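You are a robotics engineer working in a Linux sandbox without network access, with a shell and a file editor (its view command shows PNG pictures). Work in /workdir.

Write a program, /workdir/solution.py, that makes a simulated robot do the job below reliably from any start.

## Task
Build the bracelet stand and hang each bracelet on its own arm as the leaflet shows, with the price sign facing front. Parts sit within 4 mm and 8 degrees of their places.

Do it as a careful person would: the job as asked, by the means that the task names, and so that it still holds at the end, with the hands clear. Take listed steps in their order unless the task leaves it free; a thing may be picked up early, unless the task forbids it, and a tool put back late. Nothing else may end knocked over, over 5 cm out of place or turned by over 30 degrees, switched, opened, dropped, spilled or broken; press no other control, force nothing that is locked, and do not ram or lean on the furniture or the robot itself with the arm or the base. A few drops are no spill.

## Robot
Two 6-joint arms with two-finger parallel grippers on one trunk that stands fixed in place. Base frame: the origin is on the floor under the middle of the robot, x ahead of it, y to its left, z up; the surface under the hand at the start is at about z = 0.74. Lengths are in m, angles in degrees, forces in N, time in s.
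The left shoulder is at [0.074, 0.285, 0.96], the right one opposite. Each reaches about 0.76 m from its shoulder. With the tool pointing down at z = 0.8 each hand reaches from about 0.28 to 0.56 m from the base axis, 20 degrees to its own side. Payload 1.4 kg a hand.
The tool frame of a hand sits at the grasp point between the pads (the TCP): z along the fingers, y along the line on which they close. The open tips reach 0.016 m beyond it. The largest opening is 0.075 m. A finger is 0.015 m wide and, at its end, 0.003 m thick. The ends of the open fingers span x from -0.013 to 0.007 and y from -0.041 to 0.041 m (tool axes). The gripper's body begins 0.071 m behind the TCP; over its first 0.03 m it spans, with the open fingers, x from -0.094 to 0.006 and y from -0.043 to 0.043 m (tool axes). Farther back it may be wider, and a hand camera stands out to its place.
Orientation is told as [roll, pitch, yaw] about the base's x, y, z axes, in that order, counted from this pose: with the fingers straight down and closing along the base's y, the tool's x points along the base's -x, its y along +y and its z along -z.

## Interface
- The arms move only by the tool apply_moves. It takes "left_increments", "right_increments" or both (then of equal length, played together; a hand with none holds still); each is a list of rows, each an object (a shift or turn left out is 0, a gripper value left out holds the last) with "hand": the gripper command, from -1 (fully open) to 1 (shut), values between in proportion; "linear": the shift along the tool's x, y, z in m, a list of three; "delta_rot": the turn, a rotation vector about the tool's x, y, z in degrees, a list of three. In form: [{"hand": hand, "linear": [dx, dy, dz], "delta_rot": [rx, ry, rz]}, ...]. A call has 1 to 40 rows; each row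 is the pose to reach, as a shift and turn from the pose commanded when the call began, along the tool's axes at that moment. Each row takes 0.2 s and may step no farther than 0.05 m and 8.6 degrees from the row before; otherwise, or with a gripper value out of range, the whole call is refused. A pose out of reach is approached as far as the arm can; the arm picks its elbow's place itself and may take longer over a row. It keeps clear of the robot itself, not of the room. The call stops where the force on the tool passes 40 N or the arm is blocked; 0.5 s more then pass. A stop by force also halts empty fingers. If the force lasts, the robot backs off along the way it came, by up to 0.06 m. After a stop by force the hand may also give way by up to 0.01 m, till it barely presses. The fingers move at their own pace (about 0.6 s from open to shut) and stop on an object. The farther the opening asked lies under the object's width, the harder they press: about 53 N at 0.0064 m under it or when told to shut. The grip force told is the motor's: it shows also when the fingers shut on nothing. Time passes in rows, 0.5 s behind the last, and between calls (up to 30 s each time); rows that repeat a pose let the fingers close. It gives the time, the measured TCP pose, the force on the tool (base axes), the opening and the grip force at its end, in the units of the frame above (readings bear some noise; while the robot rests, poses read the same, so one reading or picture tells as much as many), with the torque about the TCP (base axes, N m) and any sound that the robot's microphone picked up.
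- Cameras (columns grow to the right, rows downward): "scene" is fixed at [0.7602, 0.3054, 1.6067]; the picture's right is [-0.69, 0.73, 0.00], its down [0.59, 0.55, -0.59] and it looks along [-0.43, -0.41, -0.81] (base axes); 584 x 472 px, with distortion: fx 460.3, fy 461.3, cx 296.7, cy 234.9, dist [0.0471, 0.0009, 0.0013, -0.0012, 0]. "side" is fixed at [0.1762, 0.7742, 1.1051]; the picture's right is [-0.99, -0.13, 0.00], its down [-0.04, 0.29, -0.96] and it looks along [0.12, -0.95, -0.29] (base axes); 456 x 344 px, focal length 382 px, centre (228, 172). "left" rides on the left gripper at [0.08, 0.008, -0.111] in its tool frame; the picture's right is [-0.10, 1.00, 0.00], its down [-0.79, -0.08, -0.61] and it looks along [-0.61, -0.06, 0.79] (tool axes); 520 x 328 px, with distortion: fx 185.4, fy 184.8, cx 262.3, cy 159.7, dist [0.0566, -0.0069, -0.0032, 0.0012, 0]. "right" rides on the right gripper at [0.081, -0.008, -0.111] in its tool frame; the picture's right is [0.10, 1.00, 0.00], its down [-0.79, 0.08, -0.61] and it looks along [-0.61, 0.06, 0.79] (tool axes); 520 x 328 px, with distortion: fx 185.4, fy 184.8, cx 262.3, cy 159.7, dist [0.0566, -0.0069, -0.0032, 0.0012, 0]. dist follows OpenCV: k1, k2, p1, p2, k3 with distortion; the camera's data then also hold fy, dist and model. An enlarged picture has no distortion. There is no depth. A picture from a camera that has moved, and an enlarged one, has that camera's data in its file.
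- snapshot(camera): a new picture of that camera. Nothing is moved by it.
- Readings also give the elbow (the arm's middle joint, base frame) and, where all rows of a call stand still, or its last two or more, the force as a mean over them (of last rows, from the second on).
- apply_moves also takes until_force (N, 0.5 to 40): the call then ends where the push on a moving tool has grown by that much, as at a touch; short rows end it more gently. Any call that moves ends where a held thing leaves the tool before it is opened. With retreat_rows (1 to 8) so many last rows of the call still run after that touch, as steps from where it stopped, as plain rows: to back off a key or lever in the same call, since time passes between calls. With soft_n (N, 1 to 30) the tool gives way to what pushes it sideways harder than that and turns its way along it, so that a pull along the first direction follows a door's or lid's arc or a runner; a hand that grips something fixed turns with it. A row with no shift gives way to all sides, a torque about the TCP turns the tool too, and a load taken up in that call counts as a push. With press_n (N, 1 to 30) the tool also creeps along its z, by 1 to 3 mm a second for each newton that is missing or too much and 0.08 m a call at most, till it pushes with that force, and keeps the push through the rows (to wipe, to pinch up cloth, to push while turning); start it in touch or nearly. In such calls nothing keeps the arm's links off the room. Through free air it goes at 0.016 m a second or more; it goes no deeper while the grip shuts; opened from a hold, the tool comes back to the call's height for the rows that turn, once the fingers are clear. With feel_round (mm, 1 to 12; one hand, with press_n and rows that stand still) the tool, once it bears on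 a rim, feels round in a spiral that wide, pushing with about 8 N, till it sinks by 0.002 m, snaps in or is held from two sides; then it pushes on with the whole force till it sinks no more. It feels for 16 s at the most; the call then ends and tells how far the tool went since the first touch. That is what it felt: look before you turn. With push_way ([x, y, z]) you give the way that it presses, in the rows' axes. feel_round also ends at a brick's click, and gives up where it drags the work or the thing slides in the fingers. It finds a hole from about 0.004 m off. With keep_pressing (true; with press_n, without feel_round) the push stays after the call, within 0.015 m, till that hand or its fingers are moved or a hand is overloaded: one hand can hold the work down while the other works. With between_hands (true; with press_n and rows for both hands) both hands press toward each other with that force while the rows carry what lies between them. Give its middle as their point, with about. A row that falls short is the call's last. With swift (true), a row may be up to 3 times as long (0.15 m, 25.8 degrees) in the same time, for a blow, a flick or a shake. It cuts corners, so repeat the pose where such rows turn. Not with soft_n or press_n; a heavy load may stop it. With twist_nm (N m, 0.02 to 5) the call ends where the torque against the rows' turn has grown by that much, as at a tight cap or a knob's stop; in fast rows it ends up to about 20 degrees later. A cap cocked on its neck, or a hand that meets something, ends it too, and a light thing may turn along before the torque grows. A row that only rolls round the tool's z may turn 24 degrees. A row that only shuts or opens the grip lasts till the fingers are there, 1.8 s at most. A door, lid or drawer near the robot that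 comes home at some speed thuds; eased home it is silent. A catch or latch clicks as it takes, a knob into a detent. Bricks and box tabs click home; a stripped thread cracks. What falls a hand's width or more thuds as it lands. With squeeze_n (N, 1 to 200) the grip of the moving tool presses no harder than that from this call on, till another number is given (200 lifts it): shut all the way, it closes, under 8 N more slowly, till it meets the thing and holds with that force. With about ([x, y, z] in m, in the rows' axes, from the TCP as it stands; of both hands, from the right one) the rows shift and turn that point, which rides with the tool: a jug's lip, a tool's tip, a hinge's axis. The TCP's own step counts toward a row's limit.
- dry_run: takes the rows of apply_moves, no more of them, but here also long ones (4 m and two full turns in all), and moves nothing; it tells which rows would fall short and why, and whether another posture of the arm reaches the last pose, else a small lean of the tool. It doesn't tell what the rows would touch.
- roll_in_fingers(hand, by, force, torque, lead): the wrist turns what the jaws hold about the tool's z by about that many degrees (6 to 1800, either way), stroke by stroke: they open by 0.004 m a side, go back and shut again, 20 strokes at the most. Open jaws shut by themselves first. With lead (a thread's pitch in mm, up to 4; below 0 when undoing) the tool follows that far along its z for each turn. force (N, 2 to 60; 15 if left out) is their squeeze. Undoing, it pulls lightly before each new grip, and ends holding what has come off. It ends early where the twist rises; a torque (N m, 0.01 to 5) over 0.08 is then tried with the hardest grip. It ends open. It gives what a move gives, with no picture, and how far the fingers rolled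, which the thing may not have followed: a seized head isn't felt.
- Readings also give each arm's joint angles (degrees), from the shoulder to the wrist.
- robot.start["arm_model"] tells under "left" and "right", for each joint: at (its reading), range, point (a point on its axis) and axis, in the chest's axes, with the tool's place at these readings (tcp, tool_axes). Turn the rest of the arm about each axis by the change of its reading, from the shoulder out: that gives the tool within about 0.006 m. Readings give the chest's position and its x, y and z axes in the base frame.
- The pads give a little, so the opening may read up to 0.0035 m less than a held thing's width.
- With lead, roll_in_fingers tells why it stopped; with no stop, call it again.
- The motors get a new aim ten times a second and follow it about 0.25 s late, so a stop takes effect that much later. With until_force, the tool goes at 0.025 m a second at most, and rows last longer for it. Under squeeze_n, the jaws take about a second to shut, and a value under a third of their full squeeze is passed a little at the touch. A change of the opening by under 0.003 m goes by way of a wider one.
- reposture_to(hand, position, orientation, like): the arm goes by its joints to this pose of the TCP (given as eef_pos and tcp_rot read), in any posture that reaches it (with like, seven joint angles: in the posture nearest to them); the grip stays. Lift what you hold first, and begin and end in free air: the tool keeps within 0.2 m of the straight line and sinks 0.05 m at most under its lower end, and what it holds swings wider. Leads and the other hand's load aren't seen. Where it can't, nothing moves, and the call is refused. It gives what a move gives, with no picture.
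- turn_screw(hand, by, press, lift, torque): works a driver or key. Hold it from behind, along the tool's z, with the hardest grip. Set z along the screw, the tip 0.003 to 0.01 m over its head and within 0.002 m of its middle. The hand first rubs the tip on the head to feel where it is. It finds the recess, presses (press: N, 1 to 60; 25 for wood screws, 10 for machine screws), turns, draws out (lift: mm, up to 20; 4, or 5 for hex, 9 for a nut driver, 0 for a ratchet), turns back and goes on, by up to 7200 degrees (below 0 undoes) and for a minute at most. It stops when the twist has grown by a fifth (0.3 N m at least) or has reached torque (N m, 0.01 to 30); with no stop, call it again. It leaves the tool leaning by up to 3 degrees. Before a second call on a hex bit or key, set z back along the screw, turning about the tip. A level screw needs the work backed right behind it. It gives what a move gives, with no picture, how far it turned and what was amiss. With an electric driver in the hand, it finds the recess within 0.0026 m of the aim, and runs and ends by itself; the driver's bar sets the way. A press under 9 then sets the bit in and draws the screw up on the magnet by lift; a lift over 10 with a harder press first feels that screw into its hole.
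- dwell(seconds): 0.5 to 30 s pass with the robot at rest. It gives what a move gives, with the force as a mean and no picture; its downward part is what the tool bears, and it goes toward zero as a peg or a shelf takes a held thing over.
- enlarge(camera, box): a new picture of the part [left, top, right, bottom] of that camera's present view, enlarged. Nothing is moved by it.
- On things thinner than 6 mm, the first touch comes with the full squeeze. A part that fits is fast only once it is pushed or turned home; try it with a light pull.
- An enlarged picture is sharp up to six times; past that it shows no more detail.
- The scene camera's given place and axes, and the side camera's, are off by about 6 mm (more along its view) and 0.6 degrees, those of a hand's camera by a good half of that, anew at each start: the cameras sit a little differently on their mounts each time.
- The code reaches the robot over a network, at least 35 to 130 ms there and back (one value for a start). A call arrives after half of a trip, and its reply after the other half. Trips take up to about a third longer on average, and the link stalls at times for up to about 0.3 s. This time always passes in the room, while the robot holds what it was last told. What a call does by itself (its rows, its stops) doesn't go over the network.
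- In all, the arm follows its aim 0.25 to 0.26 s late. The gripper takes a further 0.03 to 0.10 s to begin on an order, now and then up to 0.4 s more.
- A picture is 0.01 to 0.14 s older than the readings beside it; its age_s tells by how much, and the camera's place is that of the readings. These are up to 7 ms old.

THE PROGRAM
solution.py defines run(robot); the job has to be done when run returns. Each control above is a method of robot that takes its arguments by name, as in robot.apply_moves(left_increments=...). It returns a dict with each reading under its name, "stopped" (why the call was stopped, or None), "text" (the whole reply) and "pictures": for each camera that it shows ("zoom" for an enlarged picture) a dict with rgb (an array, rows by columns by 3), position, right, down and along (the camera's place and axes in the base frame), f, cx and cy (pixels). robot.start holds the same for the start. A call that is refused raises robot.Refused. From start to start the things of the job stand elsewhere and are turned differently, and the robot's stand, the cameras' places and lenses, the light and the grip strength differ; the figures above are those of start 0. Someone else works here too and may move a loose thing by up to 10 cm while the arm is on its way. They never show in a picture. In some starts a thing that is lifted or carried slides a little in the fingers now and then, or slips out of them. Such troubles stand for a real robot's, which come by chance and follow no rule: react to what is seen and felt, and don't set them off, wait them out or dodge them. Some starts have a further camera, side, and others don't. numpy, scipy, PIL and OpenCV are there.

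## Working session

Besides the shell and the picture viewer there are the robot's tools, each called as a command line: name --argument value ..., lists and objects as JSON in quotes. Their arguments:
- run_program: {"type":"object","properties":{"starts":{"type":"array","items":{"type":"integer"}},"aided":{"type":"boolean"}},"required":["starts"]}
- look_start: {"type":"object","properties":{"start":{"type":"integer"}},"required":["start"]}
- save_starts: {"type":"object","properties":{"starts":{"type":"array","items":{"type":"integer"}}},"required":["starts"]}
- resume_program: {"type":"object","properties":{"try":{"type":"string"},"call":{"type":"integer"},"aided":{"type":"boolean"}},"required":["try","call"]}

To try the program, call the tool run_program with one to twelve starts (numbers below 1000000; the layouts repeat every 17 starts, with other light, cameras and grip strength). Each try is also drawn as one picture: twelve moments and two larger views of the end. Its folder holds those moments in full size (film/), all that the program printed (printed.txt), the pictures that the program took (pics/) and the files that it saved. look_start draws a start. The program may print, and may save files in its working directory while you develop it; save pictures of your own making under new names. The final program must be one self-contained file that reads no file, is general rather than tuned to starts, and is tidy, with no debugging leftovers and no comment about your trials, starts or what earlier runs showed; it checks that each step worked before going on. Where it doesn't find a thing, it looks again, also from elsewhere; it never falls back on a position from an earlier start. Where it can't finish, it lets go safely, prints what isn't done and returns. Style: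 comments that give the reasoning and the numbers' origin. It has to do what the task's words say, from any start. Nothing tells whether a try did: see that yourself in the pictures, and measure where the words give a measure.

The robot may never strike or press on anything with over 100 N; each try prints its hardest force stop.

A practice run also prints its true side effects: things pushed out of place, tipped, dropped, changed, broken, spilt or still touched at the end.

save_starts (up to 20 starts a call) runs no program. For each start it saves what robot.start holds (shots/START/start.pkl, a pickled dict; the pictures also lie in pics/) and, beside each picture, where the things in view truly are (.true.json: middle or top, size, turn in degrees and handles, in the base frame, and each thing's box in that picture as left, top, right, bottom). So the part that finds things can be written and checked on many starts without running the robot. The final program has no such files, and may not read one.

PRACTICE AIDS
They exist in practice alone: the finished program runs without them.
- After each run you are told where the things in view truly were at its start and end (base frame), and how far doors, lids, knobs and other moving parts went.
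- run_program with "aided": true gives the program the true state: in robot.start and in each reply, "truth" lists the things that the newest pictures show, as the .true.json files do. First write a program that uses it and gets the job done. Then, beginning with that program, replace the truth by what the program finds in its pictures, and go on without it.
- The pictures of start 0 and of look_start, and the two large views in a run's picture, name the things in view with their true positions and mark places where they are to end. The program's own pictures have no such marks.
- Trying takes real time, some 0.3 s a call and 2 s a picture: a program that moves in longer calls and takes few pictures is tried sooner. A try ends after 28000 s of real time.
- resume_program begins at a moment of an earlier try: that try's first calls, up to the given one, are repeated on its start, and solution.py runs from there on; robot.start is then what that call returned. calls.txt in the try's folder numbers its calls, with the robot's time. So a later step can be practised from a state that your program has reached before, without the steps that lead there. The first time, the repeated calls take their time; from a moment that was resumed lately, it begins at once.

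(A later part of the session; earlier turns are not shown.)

```bash
cd /workdir; wc -l src/*.py dev/*.py; cat src/a_geometry.py src/b_shapes.py
```

```text
   212 src/a_geometry.py
   318 src/b_shapes.py
   481 src/c_world.py
   139 src/d_finding.py
   232 src/e_moving.py
   127 src/f_looking.py
   203 src/g_planning.py
   155 src/h_skills.py
    84 src/i_job.py
     5 dev/build.py
    13 dev/dbg.py
    67 dev/dims.py
    10 dev/dm.py
    41 dev/exp1.py
    21 dev/exp2.py
    12 dev/exp3.py
    22 dev/exp4.py
    13 dev/exp5.py
    57 dev/feas.py
    70 dev/harness.py
   101 dev/kin.py
    10 dev/mont.py
  1951 dev/sol.py
    21 dev/t1.py
    27 dev/t10.py
    22 dev/t11.py
    29 dev/t12.py
    23 dev/t13.py
    24 dev/t14.py
    15 dev/t15.py
    22 dev/t16.py
    11 dev/t17.py
    13 dev/t18.py
    12 dev/t19.py
    41 dev/t2.py
    22 dev/t20.py
    12 dev/t21.py
     6 dev/t22.py
    21 dev/t23.py
     8 dev/t24.py
     9 dev/t25.py
    11 dev/t26.py
    24 dev/t27.py
    30 dev/t28.py
    24 dev/t29.py
    21 dev/t3.py
    34 dev/t4.py
    32 dev/t5.py
    11 dev/t6.py
     6 dev/t7.py
    16 dev/t8.py
    13 dev/t9.py
    16 dev/truths.py
    87 dev/vis.py
  5007 total
"""Builds the bracelet stand and hangs the bracelets as its leaflet shows.

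The arms know their own place only to some millimetres and degrees, and the joints of the stand leave
0.3 mm of play a side, so everything is done by sight:
  * One Kalman filter holds the poses of all things, the arms' joint errors and the cameras' mounts.
    Every picture corrects it by matching the edges of the things' known shapes.
  * A planner samples grasps that suit both the picking and the placing, and passes a part from hand
    to hand where no single grasp does.
  * The motion layer takes the joints' friction out of small moves.
Lengths are in metres and angles in degrees; only twists (shift, turn) hold radians.
"""
from collections import namedtuple
from functools import cached_property

import cv2
import numpy as np
from scipy.linalg import eigh
from scipy.ndimage import gaussian_filter1d, maximum_filter
from scipy.spatial import ConvexHull
from scipy.spatial.distance import cdist
from scipy.spatial.transform import Rotation

TABLE = 0.74
EYE, UP = np.eye(4), np.array([0, 0, 1.0])
RANDOM = np.random.default_rng(0)
norm, uniform, choice = np.linalg.norm, RANDOM.uniform, RANDOM.choice


# ---------------------------------------------------------------------------------------------- poses
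# A pose is a 4x4 matrix. These helpers also take arrays and then give stacks of poses.

def at(x=0.0, y=0.0, z=0.0):
    x, y, z = np.broadcast_arrays(x, y, z)
    T = np.empty(x.shape + (4, 4))
    T[...] = EYE
    T[..., 0, 3], T[..., 1, 3], T[..., 2, 3] = x, y, z
    return T


def turn(axis, degrees):
    a = np.radians(degrees)
    i, j = (axis + 1) % 3, (axis + 2) % 3
    T = at(np.zeros(np.shape(a)))
    T[..., i, i] = T[..., j, j] = np.cos(a)
    T[..., j, i] = np.sin(a)
    T[..., i, j] = -np.sin(a)
    return T


def rx(degrees):
    return turn(0, degrees)


def ry(degrees):
    return turn(1, degrees)


def rz(degrees):
    return turn(2, degrees)


def inv(T):
    U = np.zeros(T.shape)
    U[..., :3, :3] = T[..., :3, :3].swapaxes(-1, -2)
    U[..., :3, 3:] = -U[..., :3, :3] @ T[..., :3, 3:]
    U[..., 3, 3] = 1
    return U


def apply(T, points):
    return np.asarray(points) @ T[..., :3, :3].swapaxes(-1, -2) + T[..., None, :3, 3]


def chain(*sets):
    """All products of one pose from each set."""
    out = EYE[None]
    for s in sets:
        out = (out[:, None] @ np.reshape(s, (1, -1, 4, 4))).reshape(-1, 4, 4)
    return out


def from_twist(v):
    T = at(*v[:3])
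    T[:3, :3] = cv2.Rodrigues(np.array(v[3:], float))[0]
    return T


def to_twist(T):
    return np.r_[T[:3, 3], Rotation.from_matrix(T[:3, :3]).as_rotvec()]


def adjoint(T):
    """Carries a twist from the axes of T into those of its parent."""
    A = np.zeros((6, 6))
    A[:3, :3] = A[3:, 3:] = T[:3, :3]
    A[:3, 3:] = np.cross(T[:3, 3], T[:3, :3].T).T
    return A


def gap(A, B):
    """Distance and angle between two poses."""
    cos = ((A[..., :3, :3] * B[..., :3, :3]).sum((-1, -2)) - 1) / 2
    return norm(A[..., :3, 3] - B[..., :3, 3], axis=-1), np.degrees(np.arccos(np.clip(cos, -1, 1)))


def line(A, B, step):
    """Poses along the straight way from A (left out) to B."""
    v = to_twist(inv(A) @ B)
    n = int(max(norm(v[:3]), 0.2 * norm(v[3:])) / step) + 1
    return np.array([A @ from_twist(v * i / n) for i in range(1, n + 1)])


def spread(shift, degrees):
    """Covariance of a twist; each argument is one standard deviation or three."""
    return np.diag(np.r_[shift * np.ones(3), np.radians(degrees) * np.ones(3)] ** 2)


DOWN = ry(180)


def tool(x, y, z, yaw=0.0, tilt=0.0):
    """Tool pose with the fingers tilted from straight down toward the heading yaw."""
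    return at(x, y, z) @ rz(yaw) @ ry(-np.asarray(tilt)) @ DOWN


# ----------------------------------------------------------------------------------------- kinematics
# Link lengths and ranges are those of robot.start["arm_model"]. The joints are yaw, shoulder, elbow,
# wrist pitch, wrist swing and roll, counted alike for both arms.

SIDES = {"left": 1, "right": -1}
UPPER_ARM, FOREARM, FOREARM_BEND = 0.264, np.hypot(0.245, 0.06), np.degrees(np.arctan2(0.06, 0.245))
WRIST, TCP = 0.074, np.array([0.044, 0.0, 0.1663])
# The elbow is kept from its stretched position and the swing from the wrist's singular one.
LOW = np.array([-115, -86, 27, -85, -76, -115.0])
HIGH = np.array([115, 115, 172, 85, 76, 115.0])
JOINT_AXES = np.array([[0, 0, 1], [0, 1, 0], [0, 1, 0], [0, 1, 0], [-1, 0, 0], [0, 0, -1.0]])


def links(side, q):
    """The frames behind each of the six joints, and the tool's."""
    q = np.moveaxis(q, -1, 0)
    frames = [at(0.06, 0.3 * side, 0.96) @ rz(q[0])]
    for step in (at(0.02) @ ry(q[1]), at(z=UPPER_ARM) @ ry(q[2] - 90), at(0.245, 0, 0.06) @ ry(q[3] - 90),
                 at(z=-WRIST) @ rx(-q[4]), rz(-q[5]), DOWN @ at(*TCP)):
        frames.append(frames[-1] @ step)
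    return frames


def forward(side, q):
    return links(side, q)[-1]


def inverse(side, T):
    """Joint angles for tool poses; NaN where a pose is too far."""
    R = T[..., :3, :3]
    w = T[..., :3, 3] - R @ TCP - [0.06, 0.3 * side, 0.96]
    yaw = np.arctan2(w[..., 1], w[..., 0])
    outward = np.stack([np.cos(yaw), np.sin(yaw), 0 * yaw], -1)
    across = np.stack([-np.sin(yaw), np.cos(yaw), 0 * yaw], -1)
    tilt = np.arctan2((R[..., 2] * outward).sum(-1), -R[..., 2, 2])
    swing = -np.arcsin(np.clip((R[..., 2] * across).sum(-1), -1, 1))
    roll = np.arctan2((R[..., 0] * across).sum(-1), (R[..., 1] * across).sum(-1))
    r = np.hypot(w[..., 0], w[..., 1]) - 0.02 - WRIST * np.sin(tilt)
    h = w[..., 2] + WRIST * np.cos(tilt)
    cos = (r * r + h * h - UPPER_ARM ** 2 - FOREARM ** 2) / (2 * UPPER_ARM * FOREARM)
    bend = np.arccos(np.where(abs(cos) <= 1, cos, np.nan))
    shoulder = np.arctan2(r, h) - np.arctan2(FOREARM * np.sin(bend), UPPER_ARM + FOREARM * cos)
    elbow = bend + np.radians(FOREARM_BEND)
    return np.degrees(np.stack([yaw, shoulder, elbow, np.pi - tilt - shoulder - elbow, swing, roll], -1))


def headroom(q):
    """Degrees left to the nearest end of a joint's range."""
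    return np.nan_to_num(np.minimum(q - LOW, HIGH - q).min(-1), nan=-99)


def jacobian(side, q):
    """Twists of the six joints in the base frame, per radian, as columns."""
    frames = np.array(links(side, q)[:6])
    axes = (frames[:, :3, :3] @ JOINT_AXES[..., None])[..., 0]
    return np.c_[np.cross(frames[:, :3, 3], axes), axes].T


# Balls (x, y, z, radius) that fill the arm, by link. The sizes were measured in pictures of the robot.
ARM_BALLS = {
    1: [(0, 0, z, 0.042) for z in (0.07, 0.12, 0.17, 0.22)],
    2: [(0, 0, 0, 0.048), (0.05, 0, 0.05, 0.042), (0.1, 0, 0.06, 0.038), (0.15, 0, 0.06, 0.038),
        (0.2, 0, 0.06, 0.038), (0.245, 0, 0.06, 0.044)],
    3: [(0.04, 0, -0.03, 0.04), (0.05, 0, -0.074, 0.034), (0.078, 0, -0.074, 0.036), (0, 0, -0.074, 0.034)],
    6: [(-0.044, 0, -0.11, 0.033), (-0.044, 0, -0.14, 0.033), (-0.08, 0, -0.098, 0.02),  # motors
        (0.088, 0, -0.121, 0.027), (0.05, 0, -0.126, 0.014), (0.025, 0, -0.128, 0.013),  # camera and its rod
        (0.0, 0, -0.13, 0.013)]
       + [(x, y, -0.077, 0.016) for x in (-0.082, -0.057, -0.032, -0.007) for y in (-0.03, 0, 0.03)]
       + [(x, 0, -0.066, 0.011) for x in (-0.036, -0.02, -0.004)],
}
# A finger is a triangular plate that thickens toward its root; y counts outward from its pad.
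FINGER_BALLS = np.array([(x, y, z, r) for z, y, r, xs in (
    (0.0135, 0.001, 0.0027, (-0.002, 0.0045)), (0.007, 0.002, 0.004, (-0.009, -0.003, 0.0032)),
    (-0.001, 0.004, 0.005, (-0.016, -0.007, 0.002)), (-0.011, 0.007, 0.007, (-0.024, -0.012, 0.0)),
    (-0.024, 0.010, 0.0095, (-0.038, -0.02, -0.003)), (-0.04, 0.014, 0.012, (-0.062, -0.044, -0.025, -0.006)),
    (-0.06, 0.02, 0.017, (-0.047, -0.028, -0.009)), (-0.056, 0.014, 0.013, (-0.091, -0.07))) for x in xs])
RADII = np.r_[[b[3] for balls in ARM_BALLS.values() for b in balls], FINGER_BALLS[:, 3], FINGER_BALLS[:, 3]]
FINGERS = slice(-2 * len(FINGER_BALLS), None)
HAND = slice(FINGERS.start - len(ARM_BALLS[6]), None)
PALM = slice(HAND.start, FINGERS.start)
FULL_OPEN = 0.075


def arm_balls(side, q, opening):
    frames = links(side, q)
    fingers = [apply(frames[6] @ at(y=s * opening / 2), FINGER_BALLS[:, :3] * [1, s, 1]) for s in (1, -1)]
    return np.concatenate([apply(frames[k], np.array(b)[:, :3]) for k, b in ARM_BALLS.items()] + fingers, -2)


# --------------------------------------------------------------------------------------------- shapes

class Solid:
    """A convex piece of a thing. For collisions it counts as its box, or as a drum about an axis."""

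    def __init__(self, corners, paint=None, axis=None):
        self.corners = V = np.asarray(corners, float)
        self.paint, self.axis, self.pieces = paint, axis, [V]
        self.middle, self.half = (V.max(0) + V.min(0)) / 2, (V.max(0) - V.min(0)) / 2
        hull = ConvexHull(V)
        normals = hull.equations[:, :3]
        edges = np.array([(face[k - 1], face[k - 2], f, g) for f, face in enumerate(hull.simplices)
                          for k, g in enumerate(hull.neighbors[f]) if g > f and normals[f] @ normals[g] < 1 - 1e-7])
        self.edges = np.stack([V[edges[:, 0]], V[edges[:, 1]], np.tile(V.mean(0), (len(edges), 1))], 1)
        self.normals = normals[edges[:, 2:]]
        self.crease = self.normals.prod(1).sum(1) < 0.5
        self.planes = np.unique(hull.equations.round(7), axis=0)

    def keep_edges(self, keep):
        self.edges, self.normals, self.crease = self.edges[keep], self.normals[keep], self.crease[keep]

    def interior(self):
        """Random points well inside."""
        points = RANDOM.dirichlet(np.full(len(self.corners), 1.5 / len(self.corners)), 600) @ self.corners
        depth = -(points @ self.planes[:, :3].T + self.planes[:, 3]).max(1)
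        return points[depth > min(0.0045, depth.max() / 2)]

    def outline(self, eye):
        """The edges that show from the eye: the silhouette and the sharp creases."""
        facing = ((eye - self.edges[:, :1]) * self.normals).sum(2) > 0
        return self.edges[(facing[:, 0] != facing[:, 1]) | (self.crease & facing[:, 0])]

    def hides(self, points, eye, grow):
        depth = points @ self.planes[:, :3].T + self.planes[:, 3] - grow
        slope = (eye - points) @ self.planes[:, :3].T
        cross = -depth / np.where(slope == 0, 1e-12, slope)
        return np.where(slope < 0, cross, 0).max(1) < np.where(slope >= 0, cross, 1).min(1)

    def distance(self, points):
        d = abs(points - self.middle)
        if self.axis is None:
            d -= self.half
        else:
            a = self.axis
            d = np.stack([np.hypot(d[:, a - 1], d[:, a - 2]) - self.half[a - 1], d[:, a] - self.half[a]], 1)
        return norm(np.maximum(d, 0), axis=1) + np.minimum(d.max(1), 0)


def behind_balls(points, eye, centres, radii):
    """Whether a ball lies between each point and the eye."""
    rays, centres = points - eye, centres - eye
    lengths = norm(rays, axis=1, keepdims=True)
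    along = (rays / lengths) @ centres.T
    chord = radii ** 2 - (centres ** 2).sum(1) + along ** 2
    return ((chord > 0) & (along > 0) & (along - np.sqrt(abs(chord)) < lengths)).any(1)


class Beads:
    """A bracelet: a ring of beads about the y axis."""
    COUNT, CIRCLE, BEAD = 20, 0.0345, 0.0055

    def __init__(self, paint):
        self.paint = paint
        self.centres = (ry(np.arange(self.COUNT) * 360 / self.COUNT) @ at(z=self.CIRCLE))[:, :3, 3]
        self.corners = np.vstack([self.centres * (1 + self.BEAD / self.CIRCLE) + [0, s * self.BEAD, 0] for s in (-1, 1)])
        self.pieces = self.centres[:, None] + self.BEAD * np.vstack([np.eye(3), -np.eye(3)])

    def interior(self):
        return self.centres

    def outline(self, eye):
        u = np.cross(eye - self.centres, [0.3, 0.5, 0.8])
        v = np.cross(eye - self.centres, u)
        a = np.linspace(0, 2 * np.pi, 25)[:, None, None]
        rim = self.centres + self.BEAD * (np.cos(a) * u / norm(u, axis=1)[:, None]
                                          + np.sin(a) * v / norm(v, axis=1)[:, None])
        return np.stack([rim[:-1], rim[1:], 0 * rim[1:] + self.centres], 2).reshape(-1, 3, 3)

    def hides(self, points, eye, grow):
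        return behind_balls(points, eye, self.centres, self.BEAD + grow)

    def distance(self, points):
        return np.hypot(np.hypot(points[:, 0], points[:, 2]) - self.CIRCLE, points[:, 1]) - self.BEAD


def rectangle(width, depth, z, x=0.0, y=0.0):
    return [(x + i * width / 2, y + j * depth / 2, z) for i, j in ((1, 1), (-1, 1), (-1, -1), (1, -1))]


def circle(radius, z, x=0.0, y=0.0):
    a = np.arange(28) * 2 * np.pi / 28
    return list(zip(x + 1.004 * radius * np.cos(a), y + 1.004 * radius * np.sin(a), z + 0 * a))


def box(width, depth, bottom, top, paint=None, x=0.0, y=0.0):
    return Solid(rectangle(width, depth, bottom, x, y) + rectangle(width, depth, top, x, y), paint)


def lathed(profile, paint, axis=2):
    return Solid(np.roll(sum((circle(r, z) for r, z in profile), []), axis - 2, 1), paint, axis)


class Shape:
    """What a kind of thing looks like, how it may lie and, for a part, how it can be held.

    marks: outlines of holes, counter-clockwise seen from outside.
    rests: its poses on a level surface, the one in which it is laid out first.
    turns: the turns that leave it the same.
    balls: (x, y, z, radius) that fill it, to keep it clear of things while it is carried.
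    draw: a function that draws random grasps as families of (hand poses, width, costs).
    weight: in N, as the arm's sag tells it.
    """

    def __init__(self, solids, marks=(), rests=(EYE,), turns=(EYE,), balls=(), draw=None, weight=0.1):
        self.solids, self.rests, self.turns, self.weight = solids, np.array(rests), np.array(turns), weight
        self.marks, self.balls, self.draw = [np.array(m) for m in marks], np.array(balls), draw
        self.corners = np.vstack([s.corners for s in solids])
        self.middle = (self.corners.max(0) + self.corners.min(0)) / 2
        self.radius = norm(self.corners - self.middle, axis=1).max()

    def outline(self, eye):
        """Rows of (start, end, a point inside) for the edges that may show from the eye."""
        edges = [s.outline(eye) for s in self.solids]
        edges += [np.stack([m, np.roll(m, 1, 0), 0 * m + m.mean(0)], 1) for m in self.marks
                  if np.cross(m[1] - m[0], m[2] - m[1]) @ (eye - m[0]) > 0]
        return np.vstack(edges)

    def hides(self, points, eye, grow=-2e-4):
        """Whether the shape, grown by so much, lies between each point and the eye."""
        hidden = np.zeros(len(points), bool)
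        near = np.flatnonzero(behind_balls(points, eye, self.middle[None], self.radius + abs(grow)))
        for solid in self.solids if len(near) else ():
            hidden[near] |= solid.hides(points[near], eye, grow)
        return hidden

    def distance(self, points):
        return np.min([s.distance(points.reshape(-1, 3)) for s in self.solids], 0).reshape(points.shape[:-1])

    @cached_property
    def spots(self):
        """Some twenty points (paint, place) spread through the shape."""
        spots = [(s.paint, p) for s in self.solids for p in s.interior()]
        places, chosen = np.array([p for _, p in spots]), [0]
        while len(chosen) < 20:
            chosen.append(cdist(places, places[chosen]).min(1).argmax())
        return [spots[i] for i in chosen]

    def grasps(self, count):
        """Random grasps (hand poses in the part's frame, widths, costs) that keep the part off the palm."""
        families = self.draw(count)
        poses = np.vstack([f[0] for f in families])
        widths, costs = (np.concatenate([f[k] * np.ones(len(f[0])) for f in families]) for k in (1, 2))
        palm = np.array(ARM_BALLS[6])
        free = (self.distance(apply(poses, palm[:, :3])) - palm[:, 3]).min(1) > 0.006
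        return poses[free], widths[free], costs[free]


TIP = 0.016


def pinch(T, depth=0.009):
    """Grasps that close along the y of T on its origin, the tips reaching depth past it along -z."""
    return T @ DOWN @ at(0.001, 0, depth - TIP)


def around(step):
    return np.arange(-180.0, 180, step)


# All sizes below were measured by fitting the shapes to enlarged pictures.
TENON, BASE_TOP, BAR_HALF = 0.018, 0.026, 0.0165


def post_shape(length):
    def tenon(end, inward):
        return Solid(rectangle(0.011, 0.011, end) + rectangle(0.014, 0.014, end + inward * 0.0015)
                     + rectangle(0.014, 0.014, end + inward * TENON), "wood")

    def draw(n):
        spot = at(z=uniform(0.029, length - 0.029, n))
        return [(pinch(spot @ rz(choice(around(90), n)) @ ry(uniform(-180, 180, n)), 0.011), 0.024, 0.0)]

    return Shape([box(0.0236, 0.0236, TENON, length - TENON, "wood"), tenon(0, 1), tenon(length, -1)],
                 rests=[EYE, at(-length / 2, 0, 0.012) @ ry(90)],
                 turns=chain([EYE, at(z=length) @ rx(180)], rz(around(90))), draw=draw, weight=5.6 * (length - 0.023),
                 balls=[(0, 0, z, 0.015) for z in np.linspace(0.012, length - 0.012, int(length / 0.015))])


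def bar_shape():
    def draw(n):
        # The block's flat sides set the bar straight in the hand and take a push best; the farther out on
        # an arm, the more easily the bar pivots between the pads.
        m = n // 4
        on_block = pinch(at(z=0.002) @ rz(choice([0, 180], m)) @ ry(uniform(-50, 50, m) + choice([0, 0, 180], m)))
        x, depth = uniform(0.026, 0.075, n) * choice([-1, 1], n), uniform(0.003, 0.01, n)
        on_arm = pinch(at(x) @ rx(uniform(-1, 1, n) * choice([60, 180], n)) @ rz(choice([0, 180], n))
                       @ ry(uniform(-70, 70, n)), depth)
        # The finger's plate must not reach over the block, which stands out from the linen.
        corners = apply(inv(on_arm) @ at(np.sign(x) * 0.014), [(0, y, z) for y in (-0.0165, 0.0165)
                                                                 for z in (-0.0165, 0.0165)])
        ok = ~((corners[..., 0] < 0.009) & (corners[..., 2] < 0.018)
               & (corners[..., 0] > corners[..., 2] - 0.023)).any(1)
        return [(on_block, 0.033, 0.0), (on_arm[ok], 0.031, (0.4 + 15 * abs(x) + 0.003 / depth)[ok])]

    arms = [lathed([(0.0155, s * 0.014), (0.0155, s * 0.083), (0.0146, s * 0.0851), (0.0125, s * 0.086)], "linen", 0)
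            for s in (-1, 1)]
    return Shape([box(0.028, 0.033, -BAR_HALF, BAR_HALF, "wood")] + arms,
                 rests=[at(z=BAR_HALF)], turns=rz([0, 180]), draw=draw, weight=0.7,
                 balls=[(x, 0, 0, 0.018) for x in np.linspace(-0.074, 0.074, 11)] + [(0, 0, 0, 0.023)])


def cone_shape():
    def draw(n):
        # The collar gives the pads a line to bear on, the taper hardly more than a point.
        def at_height(z):
            return pinch(at(z=z) @ rz(uniform(-180, 180, n // 2)) @ ry(uniform(-140, 140, n // 2)))
        z = uniform(0.038, 0.06, n // 2)
        return [(at_height(0.0245), 0.028, 0.0), (at_height(z), 0.035 - 0.33 * z, 30 * z)]

    return Shape([lathed([(0.014, 0.012), (0.014, 0.024)], "wood"),
                  lathed([(0.0125, 0.024), (0.0047, 0.0705), (0.0035, 0.0717)], "linen"),
                  lathed([(0.004, 0), (0.005, 0.001), (0.005, 0.012)], "wood")],
                 rests=[EYE, at(-0.03, 0, 0.0185) @ ry(101)], turns=rz(around(12)), draw=draw,
                 balls=[(0, 0, z, r) for z, r in ((0.005, 0.006), (0.019, 0.015), (0.036, 0.012), (0.05, 0.009),
                                                   (0.064, 0.008))])


def sign_shape():
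    def draw(n):
        # Held by its faces only, since a card buckles when squeezed edge to edge. Its play in the rack
        # and the soft wrist let it be taken somewhat askew, which gains reach.
        x, askew = uniform(-0.027, 0.027, n), uniform(-12, 12, n) * choice([0, 0, 1], n)
        spot = at(x, 0, uniform(0.025, 0.041, n)) @ rx(askew)
        return [(pinch(spot @ rz(choice([0, 180], n)) @ ry(uniform(-180, 180, n))), 0.003,
                 25 * abs(x) + abs(askew) / 3)]

    return Shape([box(0.07, 0.003, 0, 0.05, "linen")], draw=draw,
                 rests=[EYE, at(0, -0.025, 0.0015) @ rx(-90), at(0, 0.025, 0.0015) @ rx(90)],
                 balls=[(x, 0, z, 0.007) for x in np.linspace(-0.03, 0.03, 6) for z in np.linspace(0.005, 0.045, 4)])


def bracelet_shape(colour):
    beads = Beads(colour)
    steps = around(360 / Beads.COUNT)

    def draw(n):
        # Pinching two neighbouring beads along the ring's axis leaves the hole free for the bar.
        between = ry(choice(steps, n) + 180 / Beads.COUNT) @ at(z=Beads.CIRCLE)
        lean = uniform(-55, 55, n)
        return [(pinch(between @ rz(choice([0, 180], n)) @ ry(lean), 0.007), 0.011, (lean / 50) ** 2)]

    return Shape([beads], rests=[at(z=0.046), at(z=Beads.BEAD) @ rx(90)], turns=chain(rz([0, 180]), ry(steps)),
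                 balls=np.c_[beads.centres, np.full(Beads.COUNT, 0.006)], draw=draw, weight=0.35)


# The stand's frame has its front toward -y, so +x is the right in the leaflet's pictures.
POSTS = {"short post": (0.0895, -0.046), "medium post": (0.1445, 0.029), "tall post": (0.1995, 0.104)}
CONE_HOLE, SIGN_SLOT, SIGN_DEPTH = (0.055, -0.109), (-0.045, -0.109), 0.01
# The rack's holes, as the poses of what stands in them.
RACK_SEATS = {"cone": [at(0.065, -0.068, 0.012)], "sign": [at(-0.04, -0.068, 0.024 - SIGN_DEPTH)],
              **{post: at([-0.07, 0, 0.07], 0, 0.024 - TENON) for post in POSTS}}
# Where the leaflet hangs each bracelet, in the order of its steps 5 and 6: post and place along the bar.
BRACELETS = {"pink": ("tall post", 0.052), "blue": ("tall post", -0.052),
             "black": ("medium post", 0.052), "green": ("medium post", -0.052),
             "orange": ("short post", 0.052), "red": ("short post", -0.052)}

FINGERTIP = Solid([(x, y, 0.0155) for x in (0.0059, -0.0051) for y in (0, 0.003)]
                  + [(0.0049, 0, -0.0165), (-0.0321, 0, -0.0165), (0.0049, 0.0095, -0.0165)])
FINGERTIP.crease[:] = False

# Where the base meets the table its edges are lost in shadow, so they are not matched.
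SLAB = box(0.2, 0.26, 0, BASE_TOP, "wood")
SLAB.keep_edges(SLAB.edges[:, :2, 2].max(1) > 0)

SHAPES = {name: post_shape(length) for name, (length, _) in POSTS.items()}
SHAPES.update({colour: bracelet_shape(colour) for colour in BRACELETS})
SHAPES.update(
    bar=bar_shape(), cone=cone_shape(), sign=sign_shape(),
    base=Shape([SLAB],
               [rectangle(0.0146, 0.0146, BASE_TOP, 0, y) for _, y in POSTS.values()]
               + [circle(0.0054, BASE_TOP, *CONE_HOLE), rectangle(0.0712, 0.0042, BASE_TOP, *SIGN_SLOT)]),
    rack=Shape([box(0.22, 0.117, 0, 0.024, "dark", y=-0.033)],
               [rectangle(0.015, 0.015, 0.024), circle(0.0055, 0.024, 0.065, -0.068)]),
    # The part of a holder that one bracelet stands in.
    slot=Shape([box(0.072, 0.05, 0, 0.006, "tray")]
               + [box(0.072, 0.0037, 0.006, 0.029, "tray", y=y) for y in (-0.0085, 0.0085)]),
    carton=Shape([box(0.1, 0.175, 0, 0.09, "tray")]),
    # The leaflet is an A3 sheet that leans back from its lower edge.
    leaflet=Shape([Solid(apply(ry(-60), rectangle(0.297, 0.42, 0, 0.152) + rectangle(0.297, 0.42, -0.002, 0.152)),
                         "linen")]),
    fingertip=Shape([FINGERTIP]),
    # A finger and the palm, in the tool's frame, with the finger's pad at y = 0.
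    finger=Shape([FINGERTIP,
                  Solid([(x, y, z) for z, back, thick in ((-0.016, -0.034, 0.012), (-0.055, -0.1, 0.03))
                         for x in (0.007, back) for y in (0, thick)]),
                  box(0.051, 0.075, -0.072, -0.057, x=-0.02, y=-0.003)]),
    palm=Shape([box(0.1, 0.086, -0.087, -0.068, x=-0.044), box(0.06, 0.06, -0.2, -0.087, x=-0.044)]),
    # The robot's own crossbar and mast.
    trunk=Shape([box(0.22, 0.92, 0.778, 0.845, x=0.048), box(0.14, 0.14, 0.845, 1.8, x=-0.02)]
                + [box(0.09, 0.09, 0.845, 0.9, x=0.06, y=y) for y in (-0.3, 0.3)]))


def clearance(points, radii, obstacles, far=0.03):
    """Least gap, up to far, between each set of balls and the table or any (shape, pose) obstacle."""
    room = np.minimum(points[..., 2] - TABLE - radii, far)
    low, high = points.min((0, 1)), points.max((0, 1))
    for shape, T in obstacles:
        middle = T[:3, :3] @ shape.middle + T[:3, 3]
        if norm(middle - np.clip(middle, low, high)) > shape.radius + 0.05 + far:
            continue
        offset = points - middle
        near = np.einsum("ijk,ijk->ij", offset, offset) < (shape.radius + far + radii) ** 2
        if near.any():
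            gaps = shape.distance(apply(inv(T), points[near])) - np.broadcast_to(radii, near.shape)[near]
            room[near] = np.minimum(room[near], gaps)
    return room.min(1)
```

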